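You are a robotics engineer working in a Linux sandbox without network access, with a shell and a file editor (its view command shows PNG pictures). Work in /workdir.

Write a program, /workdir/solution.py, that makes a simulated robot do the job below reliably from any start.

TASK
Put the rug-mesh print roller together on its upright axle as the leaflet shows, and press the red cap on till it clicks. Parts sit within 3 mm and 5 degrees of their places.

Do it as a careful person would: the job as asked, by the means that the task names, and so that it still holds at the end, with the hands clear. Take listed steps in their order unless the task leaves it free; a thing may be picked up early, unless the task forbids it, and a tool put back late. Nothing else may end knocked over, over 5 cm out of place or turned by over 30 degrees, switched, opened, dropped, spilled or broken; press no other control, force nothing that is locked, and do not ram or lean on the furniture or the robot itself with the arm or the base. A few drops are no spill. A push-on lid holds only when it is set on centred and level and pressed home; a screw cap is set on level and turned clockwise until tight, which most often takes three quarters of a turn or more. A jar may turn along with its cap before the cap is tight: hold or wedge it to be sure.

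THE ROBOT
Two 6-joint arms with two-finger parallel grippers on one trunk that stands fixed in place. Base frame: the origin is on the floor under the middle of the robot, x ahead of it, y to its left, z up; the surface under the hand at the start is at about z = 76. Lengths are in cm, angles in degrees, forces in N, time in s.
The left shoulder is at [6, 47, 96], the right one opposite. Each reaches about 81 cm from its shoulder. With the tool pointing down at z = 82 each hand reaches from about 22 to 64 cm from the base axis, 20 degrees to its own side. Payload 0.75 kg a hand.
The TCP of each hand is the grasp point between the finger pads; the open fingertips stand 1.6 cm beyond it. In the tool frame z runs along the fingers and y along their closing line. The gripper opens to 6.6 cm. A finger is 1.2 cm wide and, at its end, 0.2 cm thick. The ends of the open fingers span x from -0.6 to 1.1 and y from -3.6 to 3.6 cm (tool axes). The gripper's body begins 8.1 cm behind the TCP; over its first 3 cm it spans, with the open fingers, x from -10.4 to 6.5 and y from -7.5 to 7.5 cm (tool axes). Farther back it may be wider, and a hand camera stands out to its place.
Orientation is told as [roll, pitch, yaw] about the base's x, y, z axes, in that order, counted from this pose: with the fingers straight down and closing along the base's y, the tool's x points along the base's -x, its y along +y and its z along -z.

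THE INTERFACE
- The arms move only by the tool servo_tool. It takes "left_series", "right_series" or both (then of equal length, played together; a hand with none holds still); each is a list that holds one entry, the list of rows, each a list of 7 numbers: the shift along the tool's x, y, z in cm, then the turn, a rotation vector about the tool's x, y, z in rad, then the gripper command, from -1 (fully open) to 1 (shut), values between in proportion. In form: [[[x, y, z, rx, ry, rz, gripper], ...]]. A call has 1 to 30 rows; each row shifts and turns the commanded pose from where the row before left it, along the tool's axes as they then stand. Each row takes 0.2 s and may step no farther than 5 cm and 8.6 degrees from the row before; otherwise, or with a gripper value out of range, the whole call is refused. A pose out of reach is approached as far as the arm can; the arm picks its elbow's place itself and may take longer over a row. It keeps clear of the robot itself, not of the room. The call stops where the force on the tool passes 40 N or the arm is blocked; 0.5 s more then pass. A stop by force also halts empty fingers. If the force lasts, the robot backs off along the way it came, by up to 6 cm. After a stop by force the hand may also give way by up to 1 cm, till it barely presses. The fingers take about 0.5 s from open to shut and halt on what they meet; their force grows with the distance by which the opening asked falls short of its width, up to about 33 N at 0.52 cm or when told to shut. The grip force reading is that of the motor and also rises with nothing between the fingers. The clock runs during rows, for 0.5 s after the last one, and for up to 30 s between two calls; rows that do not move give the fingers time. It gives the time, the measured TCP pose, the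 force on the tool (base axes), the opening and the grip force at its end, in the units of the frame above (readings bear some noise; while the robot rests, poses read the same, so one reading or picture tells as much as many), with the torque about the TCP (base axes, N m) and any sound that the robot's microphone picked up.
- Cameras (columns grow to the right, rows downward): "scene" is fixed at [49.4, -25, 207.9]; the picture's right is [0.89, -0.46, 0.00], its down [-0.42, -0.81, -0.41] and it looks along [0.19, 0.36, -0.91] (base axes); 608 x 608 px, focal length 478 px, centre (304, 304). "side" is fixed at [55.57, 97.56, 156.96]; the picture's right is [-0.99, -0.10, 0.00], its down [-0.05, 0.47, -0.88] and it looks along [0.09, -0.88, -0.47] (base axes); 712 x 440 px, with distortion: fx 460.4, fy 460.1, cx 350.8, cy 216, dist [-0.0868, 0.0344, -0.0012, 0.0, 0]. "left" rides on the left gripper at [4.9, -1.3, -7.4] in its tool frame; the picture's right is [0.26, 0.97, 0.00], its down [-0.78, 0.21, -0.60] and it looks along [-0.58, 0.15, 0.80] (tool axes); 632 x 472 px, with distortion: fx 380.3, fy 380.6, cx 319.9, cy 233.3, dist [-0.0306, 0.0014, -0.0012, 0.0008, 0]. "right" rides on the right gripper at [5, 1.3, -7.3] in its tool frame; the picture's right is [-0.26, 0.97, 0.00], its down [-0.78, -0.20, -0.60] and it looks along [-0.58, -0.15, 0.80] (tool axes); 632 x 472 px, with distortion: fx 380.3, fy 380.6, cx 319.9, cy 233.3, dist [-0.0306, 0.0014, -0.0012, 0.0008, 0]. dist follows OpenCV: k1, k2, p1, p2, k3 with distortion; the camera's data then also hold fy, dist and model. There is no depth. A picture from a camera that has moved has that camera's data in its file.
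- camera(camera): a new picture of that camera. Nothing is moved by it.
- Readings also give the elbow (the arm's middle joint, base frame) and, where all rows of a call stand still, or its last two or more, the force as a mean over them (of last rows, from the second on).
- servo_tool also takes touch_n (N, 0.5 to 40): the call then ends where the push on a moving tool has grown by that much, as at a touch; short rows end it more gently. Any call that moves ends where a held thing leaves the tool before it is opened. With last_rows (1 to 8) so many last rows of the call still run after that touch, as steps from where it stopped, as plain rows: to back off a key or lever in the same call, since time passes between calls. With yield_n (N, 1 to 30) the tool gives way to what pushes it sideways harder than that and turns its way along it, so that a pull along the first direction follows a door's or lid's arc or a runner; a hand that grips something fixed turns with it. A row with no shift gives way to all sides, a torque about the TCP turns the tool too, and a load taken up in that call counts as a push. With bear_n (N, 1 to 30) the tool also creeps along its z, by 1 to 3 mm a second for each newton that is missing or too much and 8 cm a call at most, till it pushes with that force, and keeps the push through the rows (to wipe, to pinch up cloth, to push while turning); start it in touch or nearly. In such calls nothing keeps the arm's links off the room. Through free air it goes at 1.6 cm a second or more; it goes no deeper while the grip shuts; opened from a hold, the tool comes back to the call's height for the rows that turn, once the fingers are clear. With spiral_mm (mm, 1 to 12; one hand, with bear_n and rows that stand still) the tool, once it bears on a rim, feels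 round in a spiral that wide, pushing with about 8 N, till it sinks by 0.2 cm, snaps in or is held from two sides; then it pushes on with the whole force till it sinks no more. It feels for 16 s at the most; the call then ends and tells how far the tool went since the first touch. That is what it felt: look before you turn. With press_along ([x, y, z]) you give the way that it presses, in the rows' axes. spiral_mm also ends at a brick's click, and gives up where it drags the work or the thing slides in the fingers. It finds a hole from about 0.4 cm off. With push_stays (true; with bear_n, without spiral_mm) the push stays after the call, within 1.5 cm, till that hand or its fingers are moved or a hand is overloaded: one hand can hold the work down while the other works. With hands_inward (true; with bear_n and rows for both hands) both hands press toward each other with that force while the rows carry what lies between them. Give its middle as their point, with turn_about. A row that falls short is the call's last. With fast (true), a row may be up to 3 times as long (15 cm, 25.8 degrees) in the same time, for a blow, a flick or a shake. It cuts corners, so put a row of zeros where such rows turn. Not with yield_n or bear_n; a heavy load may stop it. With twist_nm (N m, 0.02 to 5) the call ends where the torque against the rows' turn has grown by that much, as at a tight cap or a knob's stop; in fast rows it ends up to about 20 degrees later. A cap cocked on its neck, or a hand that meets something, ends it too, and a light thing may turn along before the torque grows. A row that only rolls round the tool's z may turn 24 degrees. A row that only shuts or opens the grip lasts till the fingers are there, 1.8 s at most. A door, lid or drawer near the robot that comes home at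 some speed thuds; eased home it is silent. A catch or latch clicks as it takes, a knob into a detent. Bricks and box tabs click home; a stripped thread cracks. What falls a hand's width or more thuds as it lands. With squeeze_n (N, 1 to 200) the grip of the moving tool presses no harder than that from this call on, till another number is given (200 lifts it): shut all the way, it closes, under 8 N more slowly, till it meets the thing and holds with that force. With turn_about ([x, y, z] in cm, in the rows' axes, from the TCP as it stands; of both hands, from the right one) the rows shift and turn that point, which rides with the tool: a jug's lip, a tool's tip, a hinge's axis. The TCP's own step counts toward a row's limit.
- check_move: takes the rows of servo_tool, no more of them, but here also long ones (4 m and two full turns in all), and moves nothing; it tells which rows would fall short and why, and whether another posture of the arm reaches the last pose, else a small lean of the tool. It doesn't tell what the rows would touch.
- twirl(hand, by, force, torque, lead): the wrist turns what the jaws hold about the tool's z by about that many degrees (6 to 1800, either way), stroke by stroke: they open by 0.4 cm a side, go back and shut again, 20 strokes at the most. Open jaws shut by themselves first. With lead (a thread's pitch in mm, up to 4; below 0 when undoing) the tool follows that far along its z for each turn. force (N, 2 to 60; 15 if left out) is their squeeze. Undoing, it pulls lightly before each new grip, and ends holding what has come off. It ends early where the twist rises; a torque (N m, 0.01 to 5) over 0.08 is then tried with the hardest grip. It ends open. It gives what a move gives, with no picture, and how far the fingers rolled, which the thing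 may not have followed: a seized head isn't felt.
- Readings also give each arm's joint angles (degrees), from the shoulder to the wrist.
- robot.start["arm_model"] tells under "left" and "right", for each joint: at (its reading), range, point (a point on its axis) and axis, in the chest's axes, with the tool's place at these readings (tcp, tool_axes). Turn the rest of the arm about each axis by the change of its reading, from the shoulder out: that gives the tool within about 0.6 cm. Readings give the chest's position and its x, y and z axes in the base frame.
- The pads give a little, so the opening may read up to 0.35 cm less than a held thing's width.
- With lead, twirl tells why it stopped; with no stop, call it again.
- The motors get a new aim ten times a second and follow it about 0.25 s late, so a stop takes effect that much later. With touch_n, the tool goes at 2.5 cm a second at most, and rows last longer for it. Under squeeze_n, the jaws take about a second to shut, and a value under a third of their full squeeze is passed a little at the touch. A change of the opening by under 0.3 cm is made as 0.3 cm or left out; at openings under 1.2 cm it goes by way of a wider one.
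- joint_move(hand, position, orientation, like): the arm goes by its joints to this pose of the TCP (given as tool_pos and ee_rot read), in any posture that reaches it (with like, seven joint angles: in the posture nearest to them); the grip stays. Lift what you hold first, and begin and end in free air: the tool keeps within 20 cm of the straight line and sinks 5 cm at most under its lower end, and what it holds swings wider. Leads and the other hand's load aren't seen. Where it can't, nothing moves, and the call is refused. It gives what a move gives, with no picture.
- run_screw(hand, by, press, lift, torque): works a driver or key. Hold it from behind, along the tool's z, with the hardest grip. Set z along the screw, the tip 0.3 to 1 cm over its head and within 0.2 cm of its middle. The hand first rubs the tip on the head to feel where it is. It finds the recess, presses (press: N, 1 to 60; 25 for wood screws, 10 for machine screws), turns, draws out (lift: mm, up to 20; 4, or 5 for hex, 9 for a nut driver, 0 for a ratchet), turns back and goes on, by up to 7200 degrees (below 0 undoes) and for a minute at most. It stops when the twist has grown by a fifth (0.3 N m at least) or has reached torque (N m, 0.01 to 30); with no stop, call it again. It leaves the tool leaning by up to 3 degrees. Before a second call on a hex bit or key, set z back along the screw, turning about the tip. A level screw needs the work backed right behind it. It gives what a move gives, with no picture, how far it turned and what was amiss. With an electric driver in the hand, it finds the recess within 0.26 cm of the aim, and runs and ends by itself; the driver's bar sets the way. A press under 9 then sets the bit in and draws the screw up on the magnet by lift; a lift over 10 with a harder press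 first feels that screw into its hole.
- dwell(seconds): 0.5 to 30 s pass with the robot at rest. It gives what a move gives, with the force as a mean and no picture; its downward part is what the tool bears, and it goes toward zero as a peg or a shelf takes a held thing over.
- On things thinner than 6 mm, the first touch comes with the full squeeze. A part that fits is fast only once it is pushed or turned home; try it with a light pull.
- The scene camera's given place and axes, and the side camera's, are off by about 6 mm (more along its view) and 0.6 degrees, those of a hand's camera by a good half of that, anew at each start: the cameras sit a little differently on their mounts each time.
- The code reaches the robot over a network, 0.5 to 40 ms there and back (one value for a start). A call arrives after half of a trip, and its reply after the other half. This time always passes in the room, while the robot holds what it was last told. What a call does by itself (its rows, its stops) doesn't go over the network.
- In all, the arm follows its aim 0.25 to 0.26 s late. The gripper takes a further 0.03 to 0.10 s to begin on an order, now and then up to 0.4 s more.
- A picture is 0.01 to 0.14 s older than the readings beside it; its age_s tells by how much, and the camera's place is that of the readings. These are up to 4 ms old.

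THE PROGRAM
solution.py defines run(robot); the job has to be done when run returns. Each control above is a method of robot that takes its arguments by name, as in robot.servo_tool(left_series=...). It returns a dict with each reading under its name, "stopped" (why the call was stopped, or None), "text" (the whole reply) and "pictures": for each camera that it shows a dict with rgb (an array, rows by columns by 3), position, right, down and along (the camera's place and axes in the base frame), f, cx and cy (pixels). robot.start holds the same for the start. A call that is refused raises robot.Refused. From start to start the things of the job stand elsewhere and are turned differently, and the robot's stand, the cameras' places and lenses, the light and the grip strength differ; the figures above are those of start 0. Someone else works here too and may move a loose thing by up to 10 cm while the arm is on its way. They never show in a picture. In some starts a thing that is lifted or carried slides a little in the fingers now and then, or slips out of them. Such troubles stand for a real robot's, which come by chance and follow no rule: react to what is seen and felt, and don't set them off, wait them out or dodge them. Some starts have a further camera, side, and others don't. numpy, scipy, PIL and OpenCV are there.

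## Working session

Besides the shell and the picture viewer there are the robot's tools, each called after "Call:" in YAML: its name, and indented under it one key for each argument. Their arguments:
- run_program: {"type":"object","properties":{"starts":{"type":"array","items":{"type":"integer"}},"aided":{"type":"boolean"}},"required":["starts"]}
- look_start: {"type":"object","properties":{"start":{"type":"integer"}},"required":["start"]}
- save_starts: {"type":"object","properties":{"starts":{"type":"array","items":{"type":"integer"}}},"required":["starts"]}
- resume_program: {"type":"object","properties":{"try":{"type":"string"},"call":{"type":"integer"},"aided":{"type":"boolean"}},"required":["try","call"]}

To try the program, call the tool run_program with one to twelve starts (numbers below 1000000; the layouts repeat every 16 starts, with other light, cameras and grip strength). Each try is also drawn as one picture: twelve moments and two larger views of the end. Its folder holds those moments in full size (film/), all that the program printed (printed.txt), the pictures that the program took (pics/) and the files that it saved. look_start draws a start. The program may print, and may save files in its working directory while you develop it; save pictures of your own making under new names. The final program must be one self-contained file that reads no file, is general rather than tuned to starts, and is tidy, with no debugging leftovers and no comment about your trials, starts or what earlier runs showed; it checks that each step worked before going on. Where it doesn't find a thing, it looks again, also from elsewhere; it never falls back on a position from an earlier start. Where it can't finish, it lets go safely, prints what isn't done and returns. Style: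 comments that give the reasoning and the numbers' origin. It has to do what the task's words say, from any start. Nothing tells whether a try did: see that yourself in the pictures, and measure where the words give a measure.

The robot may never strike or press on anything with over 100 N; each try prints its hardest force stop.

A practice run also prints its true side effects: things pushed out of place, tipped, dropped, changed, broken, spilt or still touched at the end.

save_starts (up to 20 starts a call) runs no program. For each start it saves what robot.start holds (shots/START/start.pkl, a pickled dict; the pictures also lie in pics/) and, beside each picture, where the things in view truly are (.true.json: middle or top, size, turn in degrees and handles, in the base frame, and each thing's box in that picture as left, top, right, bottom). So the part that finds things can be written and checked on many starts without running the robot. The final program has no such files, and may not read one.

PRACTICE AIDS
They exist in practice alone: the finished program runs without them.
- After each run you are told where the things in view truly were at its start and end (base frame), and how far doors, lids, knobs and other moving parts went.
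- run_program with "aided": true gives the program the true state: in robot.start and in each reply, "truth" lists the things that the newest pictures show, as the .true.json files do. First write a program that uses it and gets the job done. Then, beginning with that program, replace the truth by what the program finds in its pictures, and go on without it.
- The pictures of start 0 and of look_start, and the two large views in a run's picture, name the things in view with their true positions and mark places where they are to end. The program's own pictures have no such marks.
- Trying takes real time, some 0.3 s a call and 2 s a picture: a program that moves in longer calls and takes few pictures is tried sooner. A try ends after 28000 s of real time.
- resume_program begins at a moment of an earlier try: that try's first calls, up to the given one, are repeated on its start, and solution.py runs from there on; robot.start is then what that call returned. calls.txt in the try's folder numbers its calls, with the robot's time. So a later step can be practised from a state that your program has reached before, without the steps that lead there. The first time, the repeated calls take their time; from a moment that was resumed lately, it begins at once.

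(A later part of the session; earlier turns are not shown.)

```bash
        if not -0.45 < hand.gap - grasp.width < 0.25:
            raise Trouble("the fingers did not close on the %s" % part.kind)
        # The pads centre the part and set it square to themselves.
        hold = inv(hand.tool) @ part.frame
        axis = hold[:3, 2] * ([1, 0, 1] if abs(hold[1, 2]) < 0.7 else [0, 1, 0])
        axis *= -1 if axis[2] > 0 and part.kind != "cap" else 1
        hand.held = Part(part.kind, pose(along(axis), hold[:3, 3] * [1, 0, 1]))
        self.loose.remove(part)
        if on_axle(part):
            hand.glide(placed(hand.tool, tips) + (AXLE_TOP + 1 + part.shape.half - part.centre[2]) * UP, tips, 0.8)
        else:
            hand.glide(placed(hand.tool, tips) + 1.6 * grasp.way_out, tips, 0.9)
            hand.slide(shifted(grasp.tool, RISES[-1] * grasp.way_out))
        self.check_hold(hand)

    def let_go(self, hand):
        """Open the fingers by half a centimetre each and draw them clear of everything."""
        frame = hand.tool @ hand.held.frame
        hand.set_fingers(hand.gap + 1.1)
        self.loose.append(Part(hand.held.kind, frame))
        hand.held = None
        hand.retreat(AXLE_TOP + 1.8 if on_axle(self.loose[-1]) else 8.5, self.parts())
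        return self.loose[-1]

    def set_down(self, hand):
        """Put the held part on the board, where it can be taken again with a better grip."""
        part = hand.held
        place = choose_place(hand, part, self.parts(), self.hands)
        if not place:
            raise Trouble("no place for the %s" % part.kind)
        goal = placed(place.tool, part.centre) + place.drop * UP
        say('set down', goal, turned(place.tool, part.axis), place.cost)  #DBG
        hand.travel(shifted(place.tool, 3 * UP), self.parts())
        if hand.glide(goal + 0.6 * UP, part.centre, 0.9):
            hand.glide(goal - 0.05 * UP, part.centre, 0.25, False)
        self.let_go(hand)

    def start_on(self, hand, height, aside):
        """Try once to get the held part's foot over the axle's tip, or the sleeve's over the core."""
        part, shape = hand.held, hand.held.shape
        plan = onto_axle(hand, part, height, self.parts())
        if not plan:
            raise Trouble("the %s cannot go on the axle from this grip" % part.kind)
        # The last of the way leads down, so that the joints already bear on their friction that way.
        above = shifted(plan.tool, hand.axle - AXLE + (AXLE_TOP + HOVER + shape.half - height) * UP)
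        hand.travel(shifted(above, 1.5 * UP), self.parts())
        hand.slide(above)
        view = self.check_hold(hand)
        say('hover', plan.cost, plan.drop, turned(hand.tool, part.axis)[:2] / DEG, aside)  #DBG
        if norm(turned(hand.tool, part.axis)[:2]) > 2 * DEG:
            return None
        if part.kind == "sleeve":
            # The sleeve is guided by the core, which may stand 2 mm off the axle.
            core = refine(self.stack[-1], [view], [0.15, 0.15, 0.03], 0.2 * DEG)
            say('core', core.centre - self.stack[-1].centre, core.centre - hand.axle, core.merit)  #DBG
            if core.merit < 0.2:
                raise Trouble("the core is not where it was")
            mouth = core.centre + core.shape.half * UP + aside
        else:
            self.measure_axle(hand, [view], 0.15)
            mouth = hand.axle + AXLE_TOP * UP + aside
        hand.glide(mouth + 0.9 * UP, part.foot, 0.7)
        self.check_hold(hand)
        for _ in range(3):
            hand.glide(mouth + 0.25 * UP, part.foot, 0.15)
            say('poised', placed(hand.tool, part.foot) - mouth)  #DBG
            if norm((placed(hand.tool, part.foot) - mouth)[:2]) < 0.5 * shape.play:
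                break
            hand.glide(mouth + 0.9 * UP, part.foot, 0.7)
        hand.glide(mouth - 0.85 * UP, part.foot, 0.2, False)
        self.check_hold(hand)
        sunk = mouth - placed(hand.tool, part.foot)
        say('sunk', sunk, hand.readings[hand.name + '_contact_force'])  #DBG
        return plan if sunk[2] > (0.2 if part.kind == "cap" else 0.45) and norm(sunk[:2]) < 0.7 else None

    def thread(self, hand, height):
        """Lower the held part over the axle to its seat and let go; the cap is pressed home first."""
        part = hand.held
        hand.clicked = False
        for aside in RETRIES * part.shape.play:
            plan = self.start_on(hand, height, aside)
            if plan:
                break
        else:
            raise Trouble("the %s did not go on the axle" % part.kind)
        if part.kind == "cap":
            self.press_home(hand)
        else:
            seat = hand.axle + (height + plan.drop + 0.15) * UP
            if seat[2] + 0.8 < placed(hand.tool, part.centre)[2]:
                hand.glide(seat + 0.6 * UP, part.centre, 0.7, False)
            hand.glide(seat, part.centre, 0.25, False)
            hand.home_in(seat, part.centre, 0.1, 2)
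            say('lowered', placed(hand.tool, part.centre) - seat, hand.readings[hand.name + '_contact_force'])  #DBG
        released = self.let_go(hand)
        released.frame = pose(np.eye(3), released.centre * [1, 1, 0] + height * UP)

    def press_home(self, hand):
        """Bear down harder and harder, short of the arm's 40 N stop, till the cap clicks."""
        start = hand.tool
        for force in (5, 10, 15, 20, 24, 28, 31, 34):
            if hand.clicked or hand.readings[hand.name + "_contact_force"][2] > 33:
                break
            hand.press(shifted(start, (hand.tool - start)[2, 3] * UP), force)
            say('press', force, (hand.tool - start)[:3, 3], hand.readings[hand.name + '_contact_force'], hand.readings.get('heard'))  #DBG
        hand.press(hand.tool, 0)

    def tamp(self, hand, cap):
        """Press a cap that sits on the axle unclicked with the shut fingertips, which cannot slide past it."""
        plan = onto_axle(hand, Part("cap", across(cap.shape, 18 * DEG)), AXLE_TOP + 2, self.parts())
        if not plan:
            raise Trouble("the cap is out of reach")
        corner, top = finger_point(0, 0, True, False, 0), cap.centre + cap.shape.half * UP
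        hand.travel(shifted(plan.tool, top + 2.5 * UP - placed(plan.tool, corner)), self.parts())
        hand.set_fingers(0, 5)
        hand.glide(top + 0.4 * UP, corner, 0.4)
        hand.glide(top - 0.4 * UP, corner, 0.2, False)
        self.press_home(hand)
        hand.retreat(AXLE_TOP + 4, self.parts())

    def accept(self, part, height):
        """Check a part on the axle against the task's 3 mm and 5 degrees, and the cap for its click."""
        hand = self.nearest_hand(part.centre) if self.last_hand is None else self.last_hand
        if not self.inspect(hand, part) or not on_axle(part):
            return False
        off = part.centre - hand.axle - height * UP
        say('seated?', part.kind, off, part.axis[:2] / DEG)  #DBG
        if part.kind == "cap" and not any(hand.clicked for hand in self.hands):
            self.tamp(hand, part)
            return True
        # The measure is good to half a millimetre, and doing a step over more than twice gains nothing.
        limit = 0.27 if self.redone < 2 and part.kind != "cap" else 0.45
        if max(norm(off[:2]), abs(off[2])) > limit or norm(part.axis[:2]) > 18 * limit * DEG:
            self.redone += 1
            return False
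        self.loose.remove(part)
        self.stack.append(Part(part.kind, pose(np.eye(3), part.centre * [1, 1, 0] + height * UP)))
        self.redone = 0
        return True

    def advance(self):
        """Do the next thing: check a part on the axle, put one on, or move one to get a better grip."""
        kind, height = STEPS[len(self.stack)]
        due = [part for part in self.loose if part.kind == kind]
        if not due:
            raise Trouble("the %s was not found" % kind)
        if any(self.accept(part, height) for part in due if on_axle(part)):
            return
        part, seat, grasp = choose_part(self.hands, self.loose, self.stack)
        if not grasp:
            raise Trouble("no way to grip the %s" % part.kind)
        hand = self.last_hand = grasp.hand
        if not self.inspect(hand, part):
            return
        grasp = choose_grasp(self.hands, part, self.parts(part), seat, takers=[hand])
        if grasp:
            say('grasp', part.kind, hand.name, grasp.cost, grasp.opening, grasp.way_out, grasp.direct)  #DBG
            self.pick(grasp, part)
            if grasp.direct and onto_axle(hand, hand.held, height, self.parts()):
                self.thread(hand, height)
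            else:
                self.set_down(hand)

    def make_safe(self):
        """Leave both hands empty and in free air. A part that is on the axle stays there."""
        for hand in self.hands:
            if hand.held and hand.gap > 0.4:
                part = Part(hand.held.kind, hand.tool @ hand.held.frame)
                if on_axle(part) and (part.foot[2] < AXLE_TOP - 0.3 or hand.clicked):
                    self.let_go(hand)
                else:
                    hand.retreat(AXLE_TOP + 3 + 2 * part.shape.half, self.parts())
                    hand.resync()
                    self.set_down(hand)
            hand.held = None
            if hand.opening == 0:
                hand.set_fingers(hand.gap + 1.1)
            hand.retreat(AXLE_TOP + 2, self.parts())
            hand.resync()

    def assemble(self):
        """Work through the steps. After any trouble the hands are freed and everything is found anew."""
        self.last_hand = None
        for attempt in range(10):
            try:
                self.make_safe()
                self.survey(attempt)
                for _ in range(24):
                    if len(self.stack) < len(STEPS):
                        self.advance()
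                if len(self.stack) == len(STEPS):
                    return
            except Trouble as trouble:
                print("Trying again:", trouble)
                say('TROUBLE', trouble)  #DBG


def run(robot):
    job = Job(robot)
    job.assemble()
    try:
        job.make_safe()
        job.use(None)
    except Trouble as trouble:
        print("The hands are not parked:", trouble)
    left = [kind for kind, _ in STEPS[len(job.stack):]]
    print("Not on the axle: " + ", ".join(left) if left else "The roller is together and its cap has clicked.")
E
python - <<'E'
s=open('/workdir/src/a_head.py').read()
s=s.replace('"radius half spare rims','"radius half spare play squeeze rims').replace('0.4, 0.15, [','0.4, 0.15, 0.22, 20, [').replace('3.0, 0, [','3.0, 0, 0.28, 20, [').replace('2.95, 0, [','2.95, 0, 0.1, 12, [').replace('0.7, 0.3, [','0.7, 0.3, 0.16, 200, [')
s=s.replace("FOREARM, HAND = 30.0, 19.974","FOREARM, HAND = 30.0, 19.974\nREACH = 60.2")
s=s.replace("HOVER = 2.6",'HOVER = 2.6\nSTEPS = [("disc", 3.05), ("core", 6.45), ("sleeve", 6.4), ("disc", 9.85), ("cap", 11.05)]')
open('/workdir/src/a_head.py','w').write(s)
s=open('/workdir/src/f_parts.py').read()
s=s.replace('''        return self.frame[:3, 2]
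''','''        return self.frame[:3, 2]

    @property
    def foot(self):
        return self.centre - self.shape.half * self.axis


def on_axle(part):
    return norm((part.centre - AXLE)[:2]) < 0.9 and part.axis[2] ** 2 > 0.8
''')
s=s.replace('''    return BOARD[2] * (abs(points[..., :2]) < BOARD[:2]).all(-1)''','''    plate = (points > BLOCKS[0, 0])[..., :2].all(-1) & (points < BLOCKS[0, 1])[..., :2].all(-1)
    return np.where(plate, BLOCKS[0, 1, 2], BOARD[2] * (abs(points[..., :2]) < BOARD[:2]).all(-1))''')
s=s.replace('''def search(kind, views, spots):
    """Places where a part of this kind may be, best first: by colour, by contrast, then by a fit."""''','''def slid_poses(part, view):
    """The likeliest few poses of a held part that has slid and turned far in the fingers."""
    frames = part.frame @ pose(spin(1, np.arange(-42, 43, 7) * DEG), np.zeros(3))
    if part.kind == "cap":
        frames = np.concatenate([frames, frames @ FLIP])
    steps = np.arange(-1.6, 1.61, 0.2)
    frames = shifted(frames[:, None], lattice(steps, [0], steps)).reshape(-1, 4, 4)
    return [Part(part.kind, frame) for frame in frames[np.argsort(-outline_scores(part.shape, [view], frames))[:4]]]


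def search(kind, views, spots, heights):
    """Parts of a kind at some spots, or at some heights on the axle: by colour, by contrast, then by a fit."""''')
s=s.replace('''    frames = []
    for group in''','''    frames = [pose(np.eye(3), AXLE + np.outer(heights, UP))]
    for group in''')
open('/workdir/src/f_parts.py','w').write(s)
s=open('/workdir/src/j_job.py').read()
s=s.replace('''def on_axle(part):
    return norm((part.centre - AXLE)[:2]) < 0.9 and part.axis[2] ** 2 > 0.8


''','')
s=s.replace('''        if on_axle(part):
            self.measure_axle(hand, views, 0.15) if part.kind != "cap" else None
''','''        if on_axle(part) and part.kind != "cap":
            self.measure_axle(hand, views, 0.15, part.centre[2] + part.shape.half)
''').replace("def measure_axle(self, hand, views, spread):","def measure_axle(self, hand, views, spread, bare_from=0):").replace("axle_seen_in(view, x, self.stack_top())","axle_seen_in(view, x, max(bare_from, self.stack_top()))")
open('/workdir/src/j_job.py','w').write(s)
s=open('/workdir/src/i_plan.py').read()
s=s.replace('''    due = [part for part in loose if part.kind == kind]
''','''    due = [part for part in loose if part.kind == kind]
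    due = [part for part in due if on_axle(part)] or due
''')
s=s.replace('''            path = shifted(tool, np.r_[0, RISES][:, None] * way)
''','''            path = shifted(tool, np.vstack([np.outer(np.r_[0, RISES], way), RISES[-1] * way + np.outer([2, 4, 6], UP)]))
''').replace('''for further, way in ((0, UP), (0.3, -tool[:3, 2])):''','''for further, way in [(0, UP), (0.3, -tool[:3, 2])][:1 if on_axle(part) else 2]:''')
open('/workdir/src/i_plan.py','w').write(s)
E
python dev/build.py; cat tmp/r1.txt | grep -c .; grep NONE tmp/r1.txt | cut -c1-250
python - <<'E'
exec(open('/workdir/dev/lib.py').read())
L=load('007_start3')
I=view_indices(L)
for kind,z,lo,hi in (('disc',3.05,117,126),('core',6.45,178,187),('sleeve',6.4,238,247),('disc',9.85,293,302),('cap',11.05,347,357)):
    V=[view_of(L,i) for i in I if lo<i<hi]
    p=Part(kind,pose(np.eye(3),AXLE+z*UP)); t=time.time()
    F=[refine(p,V,.4,.5*DEG),refine(p,V,reaches=(20,14,10,6,4,3,2))]+search(kind,V,SPOTS,np.arange(z,AXLE_TOP+1,.4))
    say(kind,len(V),time.time()-t,*[(f.centre,f.axis[:2]/DEG,f.merit) for f in F if f.merit>.25])
    nk={3.05:('core',6.45),6.45:('sleeve',6.4),6.4:('disc',9.85),9.85:('cap',11.05)}.get(z)
    if nk: say('   absent',nk[0],*[(f.centre,f.merit) for f in [refine(Part(nk[0],pose(np.eye(3),AXLE+nk[1]*UP)),V,.4,.5*DEG)]+search(nk[0],V,SPOTS,np.arange(nk[1],AXLE_TOP+1,.4)) if f.merit>.15])
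E
```

```text
1680 lines
60
28 | disc l c1.8 b30 d0.0 | core r c10.9 b-60 ->-6,-14 | core l c0.5 b30 d0.0 | sleeve l c0.3 b14 d0.0 | disc l c1.1 b14 d0.0 | cap NONE (6.3 -8.9) 8s
32 | disc l c1.2 b14 d0.0 | core l c0.3 b22 d0.0 | sleeve l c4.4 b45 d0.0 | disc NONE (1.1 -4.7) 10s
38 | disc r c14.9 b-45 tight ax ->-6,-10 | disc l c1.8 b22 d0.0 | core r c10.4 b-60 ->-6,-9 | core l c0.3 b22 d0.0 | sleeve r c1.5 b22 d0.0 | disc l c1.2 b14 d0.0 | cap NONE (3.7 -5.3) 18s
disc 2 0.70 ([2.57 3.46 3.12] [0.12 0.10] 0.84) ([2.56 3.46 3.13] [1.01 0.79] 0.84) ([2.56 3.46 3.13] [0.99 0.89] 0.84) ([3.22 5.13 1.44] [2.36 13.54] 0.27) ([4.65 4.45 1.72] [14.35 30.11] 0.25)
   absent core ([2.52 3.49 6.10] 0.25) ([-1.60 9.16 3.91] 0.89) ([-2.51 10.19 2.54] 0.39) ([-2.73 8.15 4.08] 0.32) ([-0.87 11.08 2.16] 0.24) ([-0.38 -0.58 4.05] 0.23) ([-2.01 8.15 2.65] 0.21)
core 2 0.99 ([2.50 3.39 6.49] [-0.28 0.16] 0.82) ([2.51 3.39 6.49] [-0.40 0.21] 0.82) ([2.50 3.39 6.49] [-0.39 0.21] 0.82) ([3.67 4.02 3.90] [52.32 20.72] 0.38) ([3.48 4.37 5.01] [24.22 16.53] 0.38) ([1.66 2.54 5.68] [-18.20 -11.77] 0.36) ([1.99 3.08 4.11] [24.27 51.81] 0.31) ([3.88 5.48 2.77] [35.11 45.15] 0.30)
   absent sleeve ([2.48 3.38 6.23] 0.22)
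sleeve 2 1.82 ([2.34 3.49 6.54] [0.00 -0.12] 0.78) ([2.34 3.49 6.54] [-0.00 -0.18] 0.78) ([2.34 3.49 6.54] [-0.01 -0.17] 0.59) ([3.61 2.92 4.04] [-56.09 11.34] 0.27)
   absent disc ([2.36 3.50 9.73] 0.40)
disc 2 0.94 ([2.51 3.41 9.88] [-0.02 0.08] 0.67) ([2.43 3.47 9.78] [-5.82 4.51] 0.59) ([2.43 3.47 9.78] [-5.73 4.44] 0.60) ([6.78 -8.67 1.21] [7.53 -6.10] 0.35) ([4.78 -7.73 2.46] [11.78 -13.39] 0.34) ([14.56 -2.48 0.84] [1.21 -24.93] 0.31)
   absent cap ([2.93 3.45 11.00] 0.20)
cap 2 1.02 ([2.98 3.63 11.11] [0.01 -0.00] 0.79) ([2.98 3.63 11.11] [0.15 -0.18] 0.79) ([2.97 3.62 11.12] [0.21 0.10] 0.79) ([9.16 16.19 0.98] [-8.21 1.70] 0.45) ([9.14 16.19 0.70] [-55.43 -14.39] 0.45) ([8.63 15.39 1.64] [-19.87 8.63] 0.36) ([8.67 15.30 1.71] [-44.99 35.43] 0.33) ([9.23 16.33 0.83] [-0.23 57.22] 0.30)
```

```bash
cd /workdir && wc -l src/* && cat src/a_head.py && cat src/b_geom.py
```

```text
   58 src/a_head.py
  115 src/b_geom.py
  127 src/c_view.py
  137 src/d_models.py
  125 src/e_arm.py
  137 src/f_parts.py
   66 src/g_room.py
  261 src/h_hand.py
  215 src/i_plan.py
  403 src/j_job.py
 1644 total
from collections import namedtuple
from copy import copy
from functools import lru_cache, reduce

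import cv2
import numpy as np
from numpy.linalg import inv
from scipy.spatial.transform import Rotation

DEG = np.pi / 180
UP = np.array([0.0, 0.0, 1.0])

# Link lengths, read off robot.start["arm_model"].
UPPER_ARM = np.array([5.956, 0.0, 30.0])
FOREARM, HAND = 30.0, 19.974
REACH = 60.2

TABLE_HEIGHT = 76.0
BOARD = np.array([9.0, 24.0, 0.9])

TIP = 1.6
OPEN = 6.6
HANDLE_RADIUS = 1.1
HANDLE_ENDS = np.array([[2.5, -5.5, 6.6], [2.5, -13.0, 6.6]])
PADS = np.array([0.35, 0, 0])

# How red, green and blue change on the way out of a body; all zeros stands for any change.
DARKER, LIGHTER, ANY = np.array([0, -0.7, -0.7]), np.array([0.8, 0.5, 0]), np.zeros(3)
LESS_BLUE, LESS_TEAL, LESS_RED = np.array([0.6, 0, -1]), np.array([1.2, -0.7, 0]), np.array([-0.3, 1, 0.3])

Shape = namedtuple("Shape", "radius half spare play squeeze rims holes tint crease crease_weight hue hue_spread")
SHAPES = {
    "disc": Shape(1.95, 0.4, 0.15, 0.22, 20, [(1.943, -0.365), (1.943, 0.365)], [(0.42, z, LIGHTER) for z in (-0.38, 0.38)],
                  LIGHTER, ANY, 0.3, (-0.11, -0.26), (0.1, 0.1)),
    "core": Shape(1.7, 3.0, 0, 0.28, 20, [(1.69, -2.98), (1.69, 2.98)], [(0.475, z, LIGHTER) for z in (-3, 3)],
                  ANY, ANY, 1.0, (0.32, 0.34), (0.12, 0.14)),
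    "sleeve": Shape(2.02, 2.95, 0, 0.1, 12, [(1.915, -2.95), (1.915, 2.95)], [(1.75, z, -DARKER) for z in (-2.95, 2.95)],
                    LESS_TEAL, LESS_TEAL, 1.0, (-0.32, -0.12), (0.2, 0.12)),
    "cap": Shape(0.85, 0.7, 0.3, 0.16, 200, [(0.832, -0.7), (0.845, 0.39), (0.48, 0.725)], [(0.33, -0.7, LIGHTER)],
                 LESS_RED, ANY, 0.0, (0.75, -0.1), (0.25, 0.2)),
}

AXLE = np.array([2.5, 3.5, 0.0])
AXLE_RADIUS, AXLE_TOP, COLLAR_RADIUS, COLLAR_TOP = 0.3, 11.26, 0.71, 2.65
HOVER = 2.6
STEPS = [("disc", 3.05), ("core", 6.45), ("sleeve", 6.4), ("disc", 9.85), ("cap", 11.05)]
FLIP = np.diag([-1.0, 1, -1, 1])
# Lowest and highest corner of: plate, posts, wire, ferrule, the handle's cradle.
BLOCKS = np.array([[[0.45, -1.75, 0], [4.55, 4.75, 2.0]], [[1.1, -1.6, 0], [3.9, 0.05, 4.7]],
                   [[2.2, -3.3, 4.7], [2.8, -0.3, 6.9]], [[2.0, -5.0, 6.1], [3.0, -3.2, 7.1]],
                   [[0.4, -10.55, 0], [4.55, -8.0, 7.1]]])
# x, y, radius and top of: the boss and the three pegs.
POSTS = [(-4, 15, 1.45, 1.6), (4.5, 11.5, 0.27, 1.9), (4.5, 18.5, 0.27, 1.9), (-4.5, -19, 0.27, 1.9)]
WORK_AREA = np.array([[-60.0, -35.0], [24.0, 35.0]])
CLUTTER_HEIGHT = 9.0
# Corners, in the left tool's frame, of: rail, camera, the housing opposite, motor and wrist.
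GRIPPER_BLOCKS = [((-2.6, -7.5, -10.8), (2.0, 7.5, -8.1), 0.7), ((2.5, -2.2, -9.0), (6.2, -0.4, -6.8), 0.8),
                  ((-11.0, -2.6, -14.0), (-5.6, 2.6, -9.3), 0.8), ((-3.8, -3.5, -22.0), (3.2, 3.5, -13.0), 1.5)]


# ---------------------------------------------------------------- geometry

def unit(v):
    v = np.asarray(v, float)
    return v / (norm(v)[..., None] + 1e-12)


def norm(v):
    return np.sqrt(dot(v, v))


def dot(a, b):
    return np.einsum("...i,...i->...", a, b)


def spin(axis, angle):
    """Rotation matrices about coordinate axis 0, 1 or 2, for any shape of angle."""
    angle = np.asarray(angle, float)
    out = np.zeros(angle.shape + (3, 3))
    i, j = (axis + 1) % 3, (axis + 2) % 3
    out[..., axis, axis] = 1
    out[..., i, i] = out[..., j, j] = np.cos(angle)
    out[..., j, i] = np.sin(angle)
    out[..., i, j] = -np.sin(angle)
    return out


def pose(rotation, position):
    """4 x 4 poses; like the helpers below it takes whole arrays of them."""
    position = np.asarray(position, float)
    out = np.zeros(np.broadcast_shapes(rotation.shape[:-2], position.shape[:-1]) + (4, 4))
    out[..., :3, :3], out[..., :3, 3], out[..., 3, 3] = rotation, position, 1
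    return out


def turned(frame, vectors):
    return (frame[..., :3, :3] @ np.asarray(vectors, float)[..., None])[..., 0]


def placed(frame, points):
    return turned(frame, points) + frame[..., :3, 3]


def shifted(frame, by):
    return pose(frame[..., :3, :3], frame[..., :3, 3] + by)


def nudge(six):
    """Pose from a rotation vector (rad) and a shift."""
    return pose(Rotation.from_rotvec(six[:3]).as_matrix(), six[3:])


def turn_between(a, b):
    """Rotation vector, in a's axes, that takes pose a to pose b."""
    return Rotation.from_matrix(a[:3, :3].T @ b[:3, :3]).as_rotvec()


def blend(a, b, share):
    rotation = a[:3, :3] @ Rotation.from_rotvec(share * turn_between(a, b)).as_matrix()
    return pose(rotation, a[:3, 3] + share * (b[:3, 3] - a[:3, 3]))


def along(axis):
    """Rotations whose z is the given axis."""
    axis = unit(axis)
    return spin(2, np.arctan2(axis[..., 1], axis[..., 0])) @ spin(1, np.arccos(axis[..., 2]))


def attitude(heading, lean):
    """Fingers down, then swung towards the heading by lean, the closing line level."""
    return spin(2, heading) @ spin(1, np.pi - np.asarray(lean))


def ring(count):
    angle = 2 * np.pi * (np.arange(count) + 0.5) / count
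    return np.c_[np.cos(angle), np.sin(angle), np.zeros(count)]


def lattice(*ranges):
    return np.stack(np.meshgrid(*ranges, indexing="ij"), -1).reshape(-1, len(ranges))


def forward(joints):
    """Tool pose about the shoulder, and how far the tool sinks per radian of each joint."""
    q = np.moveaxis(joints, -1, 0)
    heading = spin(2, q[0])
    elbow = turned(heading @ spin(1, q[1]), UPPER_ARM)
    forearm = heading @ spin(1, q[1] + q[2])
    wrist = elbow + FOREARM * forearm[..., 2]
    rolled = forearm @ spin(2, q[3])
    rotation = rolled @ spin(1, q[4]) @ spin(2, q[5])
    tcp = wrist + HAND * rotation[..., 2]
    levers = np.zeros_like(joints)
    for k, (axis, point) in enumerate([(heading[..., 1], 0), (heading[..., 1], elbow),
                                       (forearm[..., 2], wrist), (rolled[..., 1], wrist)]):
        levers[..., k + 1] = -np.cross(axis, tcp - point)[..., 2]
    return pose(rotation, tcp), levers


def inverse(tool):
    """Joint angles for a tool pose about the shoulder, elbow up and wrist bent down."""
    wrist = tool[..., :3, 3] - HAND * tool[..., :3, 2]
    upper, crook = norm(UPPER_ARM), np.arctan2(UPPER_ARM[0], UPPER_ARM[2])
    cosine = (dot(wrist, wrist) - upper ** 2 - FOREARM ** 2) / (2 * upper * FOREARM)
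    bend = np.arccos(np.clip(cosine, -1, 1))
    heading = np.arctan2(wrist[..., 1], wrist[..., 0])
    pitch = (np.arctan2(norm(wrist[..., :2]), wrist[..., 2])
             - np.arctan2(FOREARM * np.sin(bend), upper + FOREARM * np.cos(bend)))
    rest = np.swapaxes(spin(2, heading) @ spin(1, pitch + bend), -1, -2) @ tool[..., :3, :3]
    return np.stack([heading, pitch - crook, bend + crook,
                     np.arctan2(rest[..., 1, 2], rest[..., 0, 2]),
                     np.arccos(np.clip(rest[..., 2, 2], -1, 1)),
                     np.arctan2(rest[..., 2, 1], -rest[..., 2, 0])], -1)
```

```bash
cd /workdir && cat src/j_job.py
```

```text
# ---------------------------------------------------------------- the job

# Where a part may lie: the board and the free table round it, every half centimetre.
SPOTS = lattice(np.arange(-17, 24, 0.5), np.arange(-36, 36, 0.5), [0])
# Views of the board for calibration: x, y (towards the arm's side), turn, lean and distance.
OVERVIEWS = [(0, 16, 41, -5, 33), (0, 12, 0, -15, 29), (0, 10, -49, 5, 34), (0, 6, -6, 5, 38), (-2, 0, 49, 20, 33)]
# Further places to look at, those that the fixture hides first.
NOOKS = [(9, -6), (9, 6), (-6, -6), (-6, 8), (10, -20), (10, 20), (-9, -22), (-9, 22), (18, 0), (2, -31), (2, 31)]
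# Aims for a part that does not slip on at once, in units of its play.
RETRIES = np.vstack([np.zeros((3, 3)), ring(4), 1.8 * ring(6)])


class Job:
    def __init__(self, robot):
        self.robot = robot
        self.hands = [Hand(robot, name) for name in ("left", "right")]
        self.loose, self.stack = [], []
        self.redone = 0
        for hand in self.hands:
            # Till the board is seen, the arms move high above the middle of their reach.
            hand.board = pose(np.eye(3), [42, 0, TABLE_HEIGHT])

    def parts(self, but=None):
        return [part for part in self.loose + self.stack if part is not but]

    def stack_top(self):
        return max([COLLAR_TOP] + [part.centre[2] + part.shape.half for part in self.stack])

    def use(self, hand):
        for other in self.hands:
            if other is not hand:
                other.park(self.parts())

    # ------------------------------------------------------------ looking

    def overviews(self, hand, shift):
        self.use(hand)
        side = np.sign(hand.root(hand.errors)[1, 3])
        return [view for x, y, turn, lean, distance in OVERVIEWS
                for view in hand.look(np.array([x, y * side, BOARD[2]]), distance,
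                                      hand.side * turn + shift, lean, self.parts(), 4)]

    def board_views(self):
        """Views in the base frame: the scene camera's, and should that not do, the hands'."""
        self.use(None)
        yield scene_view(self.robot.camera(camera="scene")["pictures"]["scene"])
        for hand in self.hands:
            for view in self.overviews(hand, 0):
                view.camera = hand.board @ view.camera
                yield view

    def locate_board(self):
        for view in self.board_views():
            board, support = find_board(view)
            say('board', board[:3, 3], support)  #DBG
            if support > 0.5:
                for hand in self.hands:
                    hand.board = board
                return
        raise Trouble("the board was not found")

    def calibrate(self, hand, shift):
        """Calibrate an arm on the board and find the axle with it; returns the views."""
        views = self.overviews(hand, shift)
        found = hand.calibrate(views)
        say('cal', hand.name, found.support)  #DBG
        if found.support[0] < 0.6 or (found.support[1:] > 0.6).sum() < 3:
            hand.errors[:] = 0
            raise Trouble("the %s camera did not make out the board" % hand.name)
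        close = [view for turn, lean, distance in [(-25, 15, 21), (25, 15, 21), (0, 22, 17)]
                 for view in hand.look(AXLE + 8 * UP, distance, turn, lean, self.parts())]
        found = hand.polish(views + close, [8, 5, 3, 2])
        say('cal', hand.name, found.support)  #DBG
        hand.axle = AXLE.copy()
        self.measure_axle(hand, close, 0.3)
        return views + close

    def measure_axle(self, hand, views, spread, bare_from=0):
        """Each arm keeps the axle's place as it sees it, so what is left of its error drops out."""
        if views:
            found = fit(lambda x: [axle_seen_in(view, x, max(bare_from, self.stack_top())) for view in views],
                        hand.axle, [spread, spread, 0.05], [9, 6, 4, 3, 2])
            support = (found.support * found.seen).sum() / (found.seen.sum() + 1e-6)
            say('axle', hand.name, found.x, found.support, found.seen)  #DBG
            if found.seen.sum() > 25 and support < 0.25:
                raise Trouble("the axle is not where it was")
            if support > 0.4:
                hand.axle = found.x

    def missing(self):
        """The kinds of the parts that are still needed and whose places are not known."""
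        kinds = [kind for kind, _ in STEPS[len(self.stack):]]
        for part in self.loose:
            kinds.remove(part.kind)
        return kinds

    def candidates(self, kind, views, but=None):
        """Parts of a kind in these views that are not known yet. The one that is due may be on the axle."""
        due, height = STEPS[len(self.stack)]
        found = search(kind, views, SPOTS, np.arange(height, AXLE_TOP + 1, 0.4) if kind == due else [])
        return [part for part in found if part.merit > 0.42 and not self.clashes(part, but)]

    def clashes(self, part, but=None):
        return any(norm(part.centre - other.centre) < 1.6 and (other.kind == part.kind or not on_axle(part))
                   for other in self.parts(but))

    def take_stock(self, views):
        found = [part for kind in set(self.missing()) for part in self.candidates(kind, views)]
        for part in sorted(found, key=lambda part: -part.merit):
            if part.kind in self.missing() and not self.clashes(part):
                self.loose.append(part)
        say('stock', *[(p.kind, p.centre, p.axis, p.merit) for p in self.loose])  #DBG

    def survey(self, attempt):
        """Find everything anew; a later attempt looks from other sides."""
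        self.locate_board()
        views = [view for hand in self.hands for view in self.calibrate(hand, (0, 12, -12)[attempt % 3])]
        self.loose = []
        self.take_stock(views)
        for x, y in NOOKS:
            if self.missing():
                point = np.array([x, y, BOARD[2] + 1])
                hand = self.nearest_hand(point)
                self.use(hand)
                self.take_stock([view for turn in (-35, 35) for view in hand.look(point, 26, turn, 0, self.parts())])

    def nearest_hand(self, point):
        return min(self.hands, key=lambda hand: norm(point - hand.root(hand.errors)[:3, 3]))

    def inspect(self, hand, part):
        """Measure a part from two sides, close by; False if it has turned up somewhere else."""
        self.use(hand)
        lean = 20 if on_axle(part) else 8
        views = [view for turn in (-30, 30) for view in hand.look(part.centre, 19, turn, lean, self.parts())]
        if not views:
            raise Trouble("the %s hand cannot see the %s" % (hand.name, part.kind))
        if on_axle(part) and part.kind != "cap":
            self.measure_axle(hand, views, 0.15, part.centre[2] + part.shape.half)
        # The rims under a part on the axle can mimic a tilt, so the known one is kept unless another fits better.
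        kept = refine(part, views, 0.4, 0.5 * DEG)
        found = [kept, refine(part, views, reaches=(20, 14, 10, 6, 4, 3, 2))] + self.candidates(part.kind, views, part)
        bonus = 0.08 if on_axle(part) else -0.01
        seen = max(found, key=lambda seen: seen.merit + bonus * (seen is kept) - 0.02 * norm(seen.centre - part.centre))
        say('inspect', hand.name, part.kind, seen.centre, seen.axis, [f.merit for f in found])  #DBG
        if seen.merit < 0.42:
            raise Trouble("the %s is not where it was" % part.kind)
        near = norm(seen.centre - part.centre) < 2
        part.frame = seen.frame
        return near

    def check_hold(self, hand):
        """Measure how the part sits in the fingers; returns the view, with the part left out."""
        view, part = hand.picture(), hand.held
        near = copy(view)
        near.camera = hand.mount()
        # The pads fix the part along their closing line; it can only slide on them and turn about that line.
        free = [0.5, 0.03, 0.5], np.array([1, 15]) * DEG
        kept = refine(part, [near], [0.12, 0.02, 0.03], 0.3 * DEG)
        found = [refine(part, [near], *free, (16, 10, 6, 4, 3, 2))]
        if max(kept.merit, found[0].merit) < 0.55:
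            found += [refine(guess, [near], *free) for guess in slid_poses(part, near)]
        # The cap is too small for its distance to show well, so only a clear slide counts.
        bonus = 0.15 if part.kind == "cap" else -0.02
        seen = max(found + [kept], key=lambda seen: seen.merit + bonus * (seen is kept))
        say('hold', part.kind, seen.centre, 'moved', seen.centre - part.centre, lean_of(seen) / DEG, seen.axis[1] / DEG, kept.merit, [f.merit for f in found], hand.gap)  #DBG
        if seen.merit < 0.3 or hand.gap < 0.4:
            raise Trouble("the %s is not in the hand as it should be" % part.kind)
        part.frame = seen.frame
        view.cover(part_balls(part.shape, part.frame)[0], 8, hand.mount())
        return view

    # ------------------------------------------------------------ handling

    def pick(self, grasp, part):
        hand, tips = grasp.hand, TIP * UP
        hand.set_fingers(grasp.opening)
        hand.travel(shifted(grasp.tool, RISES[-1] * grasp.way_out), self.parts())
        above = shifted(grasp.tool, (2.5 + part.shape.half) * grasp.way_out)
        hand.slide(above)
        hand.home_in(placed(above, tips), tips, 0.2, 2)
        # A last look from the grip's own posture, which also shows if the part was moved meanwhile.
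        seen = refine(part, [hand.picture()], 0.15, 1 * DEG)
        say('pregrasp', seen.centre - part.centre, seen.merit)  #DBG
        if seen.merit < 0.35:
            raise Trouble("the %s is not where it was" % part.kind)
        goal = placed(grasp.tool, tips) + seen.centre - part.centre
        part.frame = seen.frame
        if not hand.glide(goal + 0.6 * grasp.way_out, tips, 1.2):
            raise Trouble("something is in the way of the fingers")
        hand.glide(goal, tips, 0.35)
        hand.home_in(goal, tips, 0.1, 2)
        say('at grip', goal - placed(hand.tool, tips), turn_between(grasp.tool, hand.tool) / DEG)  #DBG
        hand.set_fingers(0, 8, squeeze_n=part.shape.squeeze)
        say('gap', hand.gap, hand.readings[hand.name + '_grip_force'])  #DBG
        if not -0.45 < hand.gap - grasp.width < 0.25:
            raise Trouble("the fingers did not close on the %s" % part.kind)
        # The pads centre the part and set it square to themselves.
        hold = inv(hand.tool) @ part.frame
        axis = hold[:3, 2] * ([1, 0, 1] if abs(hold[1, 2]) < 0.7 else [0, 1, 0])
        axis *= -1 if axis[2] > 0 and part.kind != "cap" else 1
        hand.held = Part(part.kind, pose(along(axis), hold[:3, 3] * [1, 0, 1]))
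        self.loose.remove(part)
        if on_axle(part):
            hand.glide(placed(hand.tool, tips) + (AXLE_TOP + 1 + part.shape.half - part.centre[2]) * UP, tips, 0.8)
        else:
            hand.glide(placed(hand.tool, tips) + 1.6 * grasp.way_out, tips, 0.9)
            hand.slide(shifted(grasp.tool, RISES[-1] * grasp.way_out))
        self.check_hold(hand)

    def let_go(self, hand):
        """Open the fingers by half a centimetre each and draw them clear of everything."""
        frame = hand.tool @ hand.held.frame
        hand.set_fingers(hand.gap + 1.1)
        self.loose.append(Part(hand.held.kind, frame))
        hand.held = None
        hand.retreat(AXLE_TOP + 1.8 if on_axle(self.loose[-1]) else 8.5, self.parts())
        return self.loose[-1]

    def set_down(self, hand):
        """Put the held part on the board, where it can be taken again with a better grip."""
        part = hand.held
        place = choose_place(hand, part, self.parts(), self.hands)
        if not place:
            raise Trouble("no place for the %s" % part.kind)
        goal = placed(place.tool, part.centre) + place.drop * UP
        say('set down', goal, turned(place.tool, part.axis), place.cost)  #DBG
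        hand.travel(shifted(place.tool, 3 * UP), self.parts())
        if hand.glide(goal + 0.6 * UP, part.centre, 0.9):
            hand.glide(goal - 0.05 * UP, part.centre, 0.25, False)
        self.let_go(hand)

    def start_on(self, hand, height, aside):
        """Try once to get the held part's foot over the axle's tip, or the sleeve's over the core."""
        part, shape = hand.held, hand.held.shape
        plan = onto_axle(hand, part, height, self.parts())
        if not plan:
            raise Trouble("the %s cannot go on the axle from this grip" % part.kind)
        # The last of the way leads down, so that the joints already bear on their friction that way.
        above = shifted(plan.tool, hand.axle - AXLE + (AXLE_TOP + HOVER + shape.half - height) * UP)
        hand.travel(shifted(above, 1.5 * UP), self.parts())
        hand.slide(above)
        view = self.check_hold(hand)
        say('hover', plan.cost, plan.drop, turned(hand.tool, part.axis)[:2] / DEG, aside)  #DBG
        if norm(turned(hand.tool, part.axis)[:2]) > 2 * DEG:
            return None
        if part.kind == "sleeve":
            # The sleeve is guided by the core, which may stand 2 mm off the axle.
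            core = refine(self.stack[-1], [view], [0.15, 0.15, 0.03], 0.2 * DEG)
            say('core', core.centre - self.stack[-1].centre, core.centre - hand.axle, core.merit)  #DBG
            if core.merit < 0.2:
                raise Trouble("the core is not where it was")
            mouth = core.centre + core.shape.half * UP + aside
        else:
            self.measure_axle(hand, [view], 0.15)
            mouth = hand.axle + AXLE_TOP * UP + aside
        hand.glide(mouth + 0.9 * UP, part.foot, 0.7)
        self.check_hold(hand)
        for _ in range(3):
            hand.glide(mouth + 0.25 * UP, part.foot, 0.15)
            say('poised', placed(hand.tool, part.foot) - mouth)  #DBG
            if norm((placed(hand.tool, part.foot) - mouth)[:2]) < 0.5 * shape.play:
                break
            hand.glide(mouth + 0.9 * UP, part.foot, 0.7)
        hand.glide(mouth - 0.85 * UP, part.foot, 0.2, False)
        self.check_hold(hand)
        sunk = mouth - placed(hand.tool, part.foot)
        say('sunk', sunk, hand.readings[hand.name + '_contact_force'])  #DBG
        return plan if sunk[2] > (0.2 if part.kind == "cap" else 0.45) and norm(sunk[:2]) < 0.7 else None

    def thread(self, hand, height):
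        """Lower the held part over the axle to its seat and let go; the cap is pressed home first."""
        part = hand.held
        hand.clicked = False
        for aside in RETRIES * part.shape.play:
            plan = self.start_on(hand, height, aside)
            if plan:
                break
        else:
            raise Trouble("the %s did not go on the axle" % part.kind)
        if part.kind == "cap":
            self.press_home(hand)
        else:
            seat = hand.axle + (height + plan.drop + 0.15) * UP
            if seat[2] + 0.8 < placed(hand.tool, part.centre)[2]:
                hand.glide(seat + 0.6 * UP, part.centre, 0.7, False)
            hand.glide(seat, part.centre, 0.25, False)
            hand.home_in(seat, part.centre, 0.1, 2)
            say('lowered', placed(hand.tool, part.centre) - seat, hand.readings[hand.name + '_contact_force'])  #DBG
        released = self.let_go(hand)
        released.frame = pose(np.eye(3), released.centre * [1, 1, 0] + height * UP)

    def press_home(self, hand):
        """Bear down harder and harder, short of the arm's 40 N stop, till the cap clicks."""
        start = hand.tool
        for force in (5, 10, 15, 20, 24, 28, 31, 34):
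            if hand.clicked or hand.readings[hand.name + "_contact_force"][2] > 33:
                break
            hand.press(shifted(start, (hand.tool - start)[2, 3] * UP), force)
            say('press', force, (hand.tool - start)[:3, 3], hand.readings[hand.name + '_contact_force'], hand.readings.get('heard'))  #DBG
        hand.press(hand.tool, 0)

    def tamp(self, hand, cap):
        """Press a cap that sits on the axle unclicked with the shut fingertips, which cannot slide past it."""
        plan = onto_axle(hand, Part("cap", across(cap.shape, 18 * DEG)), AXLE_TOP + 2, self.parts())
        if not plan:
            raise Trouble("the cap is out of reach")
        corner, top = finger_point(0, 0, True, False, 0), cap.centre + cap.shape.half * UP
        hand.travel(shifted(plan.tool, top + 2.5 * UP - placed(plan.tool, corner)), self.parts())
        hand.set_fingers(0, 5)
        hand.glide(top + 0.4 * UP, corner, 0.4)
        hand.glide(top - 0.4 * UP, corner, 0.2, False)
        self.press_home(hand)
        hand.retreat(AXLE_TOP + 4, self.parts())

    def accept(self, part, height):
        """Check a part on the axle against the task's 3 mm and 5 degrees, and the cap for its click."""
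        hand = self.nearest_hand(part.centre) if self.last_hand is None else self.last_hand
        if not self.inspect(hand, part) or not on_axle(part):
            return False
        off = part.centre - hand.axle - height * UP
        say('seated?', part.kind, off, part.axis[:2] / DEG)  #DBG
        if part.kind == "cap" and not any(hand.clicked for hand in self.hands):
            self.tamp(hand, part)
            return True
        # The measure is good to half a millimetre, and doing a step over more than twice gains nothing.
        limit = 0.27 if self.redone < 2 and part.kind != "cap" else 0.45
        if max(norm(off[:2]), abs(off[2])) > limit or norm(part.axis[:2]) > 18 * limit * DEG:
            self.redone += 1
            return False
        self.loose.remove(part)
        self.stack.append(Part(part.kind, pose(np.eye(3), part.centre * [1, 1, 0] + height * UP)))
        self.redone = 0
        return True

    def advance(self):
        """Do the next thing: check a part on the axle, put one on, or move one to get a better grip."""
        kind, height = STEPS[len(self.stack)]
        due = [part for part in self.loose if part.kind == kind]
        if not due:
            raise Trouble("the %s was not found" % kind)
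        if any(self.accept(part, height) for part in due if on_axle(part)):
            return
        part, seat, grasp = choose_part(self.hands, self.loose, self.stack)
        if not grasp:
            raise Trouble("no way to grip the %s" % part.kind)
        hand = self.last_hand = grasp.hand
        if not self.inspect(hand, part):
            return
        grasp = choose_grasp(self.hands, part, self.parts(part), seat, takers=[hand])
        if grasp:
            say('grasp', part.kind, hand.name, grasp.cost, grasp.opening, grasp.way_out, grasp.direct)  #DBG
            self.pick(grasp, part)
            if grasp.direct and onto_axle(hand, hand.held, height, self.parts()):
                self.thread(hand, height)
            else:
                self.set_down(hand)

    def make_safe(self):
        """Leave both hands empty and in free air. A part that is on the axle stays there."""
        for hand in self.hands:
            if hand.held and hand.gap > 0.4:
                part = Part(hand.held.kind, hand.tool @ hand.held.frame)
                if on_axle(part) and (part.foot[2] < AXLE_TOP - 0.3 or hand.clicked):
                    self.let_go(hand)
                else:
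                    hand.retreat(AXLE_TOP + 3 + 2 * part.shape.half, self.parts())
                    hand.resync()
                    self.set_down(hand)
            hand.held = None
            if hand.opening == 0:
                hand.set_fingers(hand.gap + 1.1)
            hand.retreat(AXLE_TOP + 2, self.parts())
            hand.resync()

    def assemble(self):
        """Work through the steps. After any trouble the hands are freed and everything is found anew."""
        self.last_hand = None
        for attempt in range(10):
            try:
                self.make_safe()
                self.survey(attempt)
                for _ in range(24):
                    if len(self.stack) < len(STEPS):
                        self.advance()
                if len(self.stack) == len(STEPS):
                    return
            except Trouble as trouble:
                print("Trying again:", trouble)
                say('TROUBLE', trouble)  #DBG


def run(robot):
    job = Job(robot)
    job.assemble()
    try:
        job.make_safe()
        job.use(None)
    except Trouble as trouble:
        print("The hands are not parked:", trouble)
    left = [kind for kind, _ in STEPS[len(job.stack):]]
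    print("Not on the axle: " + ", ".join(left) if left else "The roller is together and its cap has clicked.")
```

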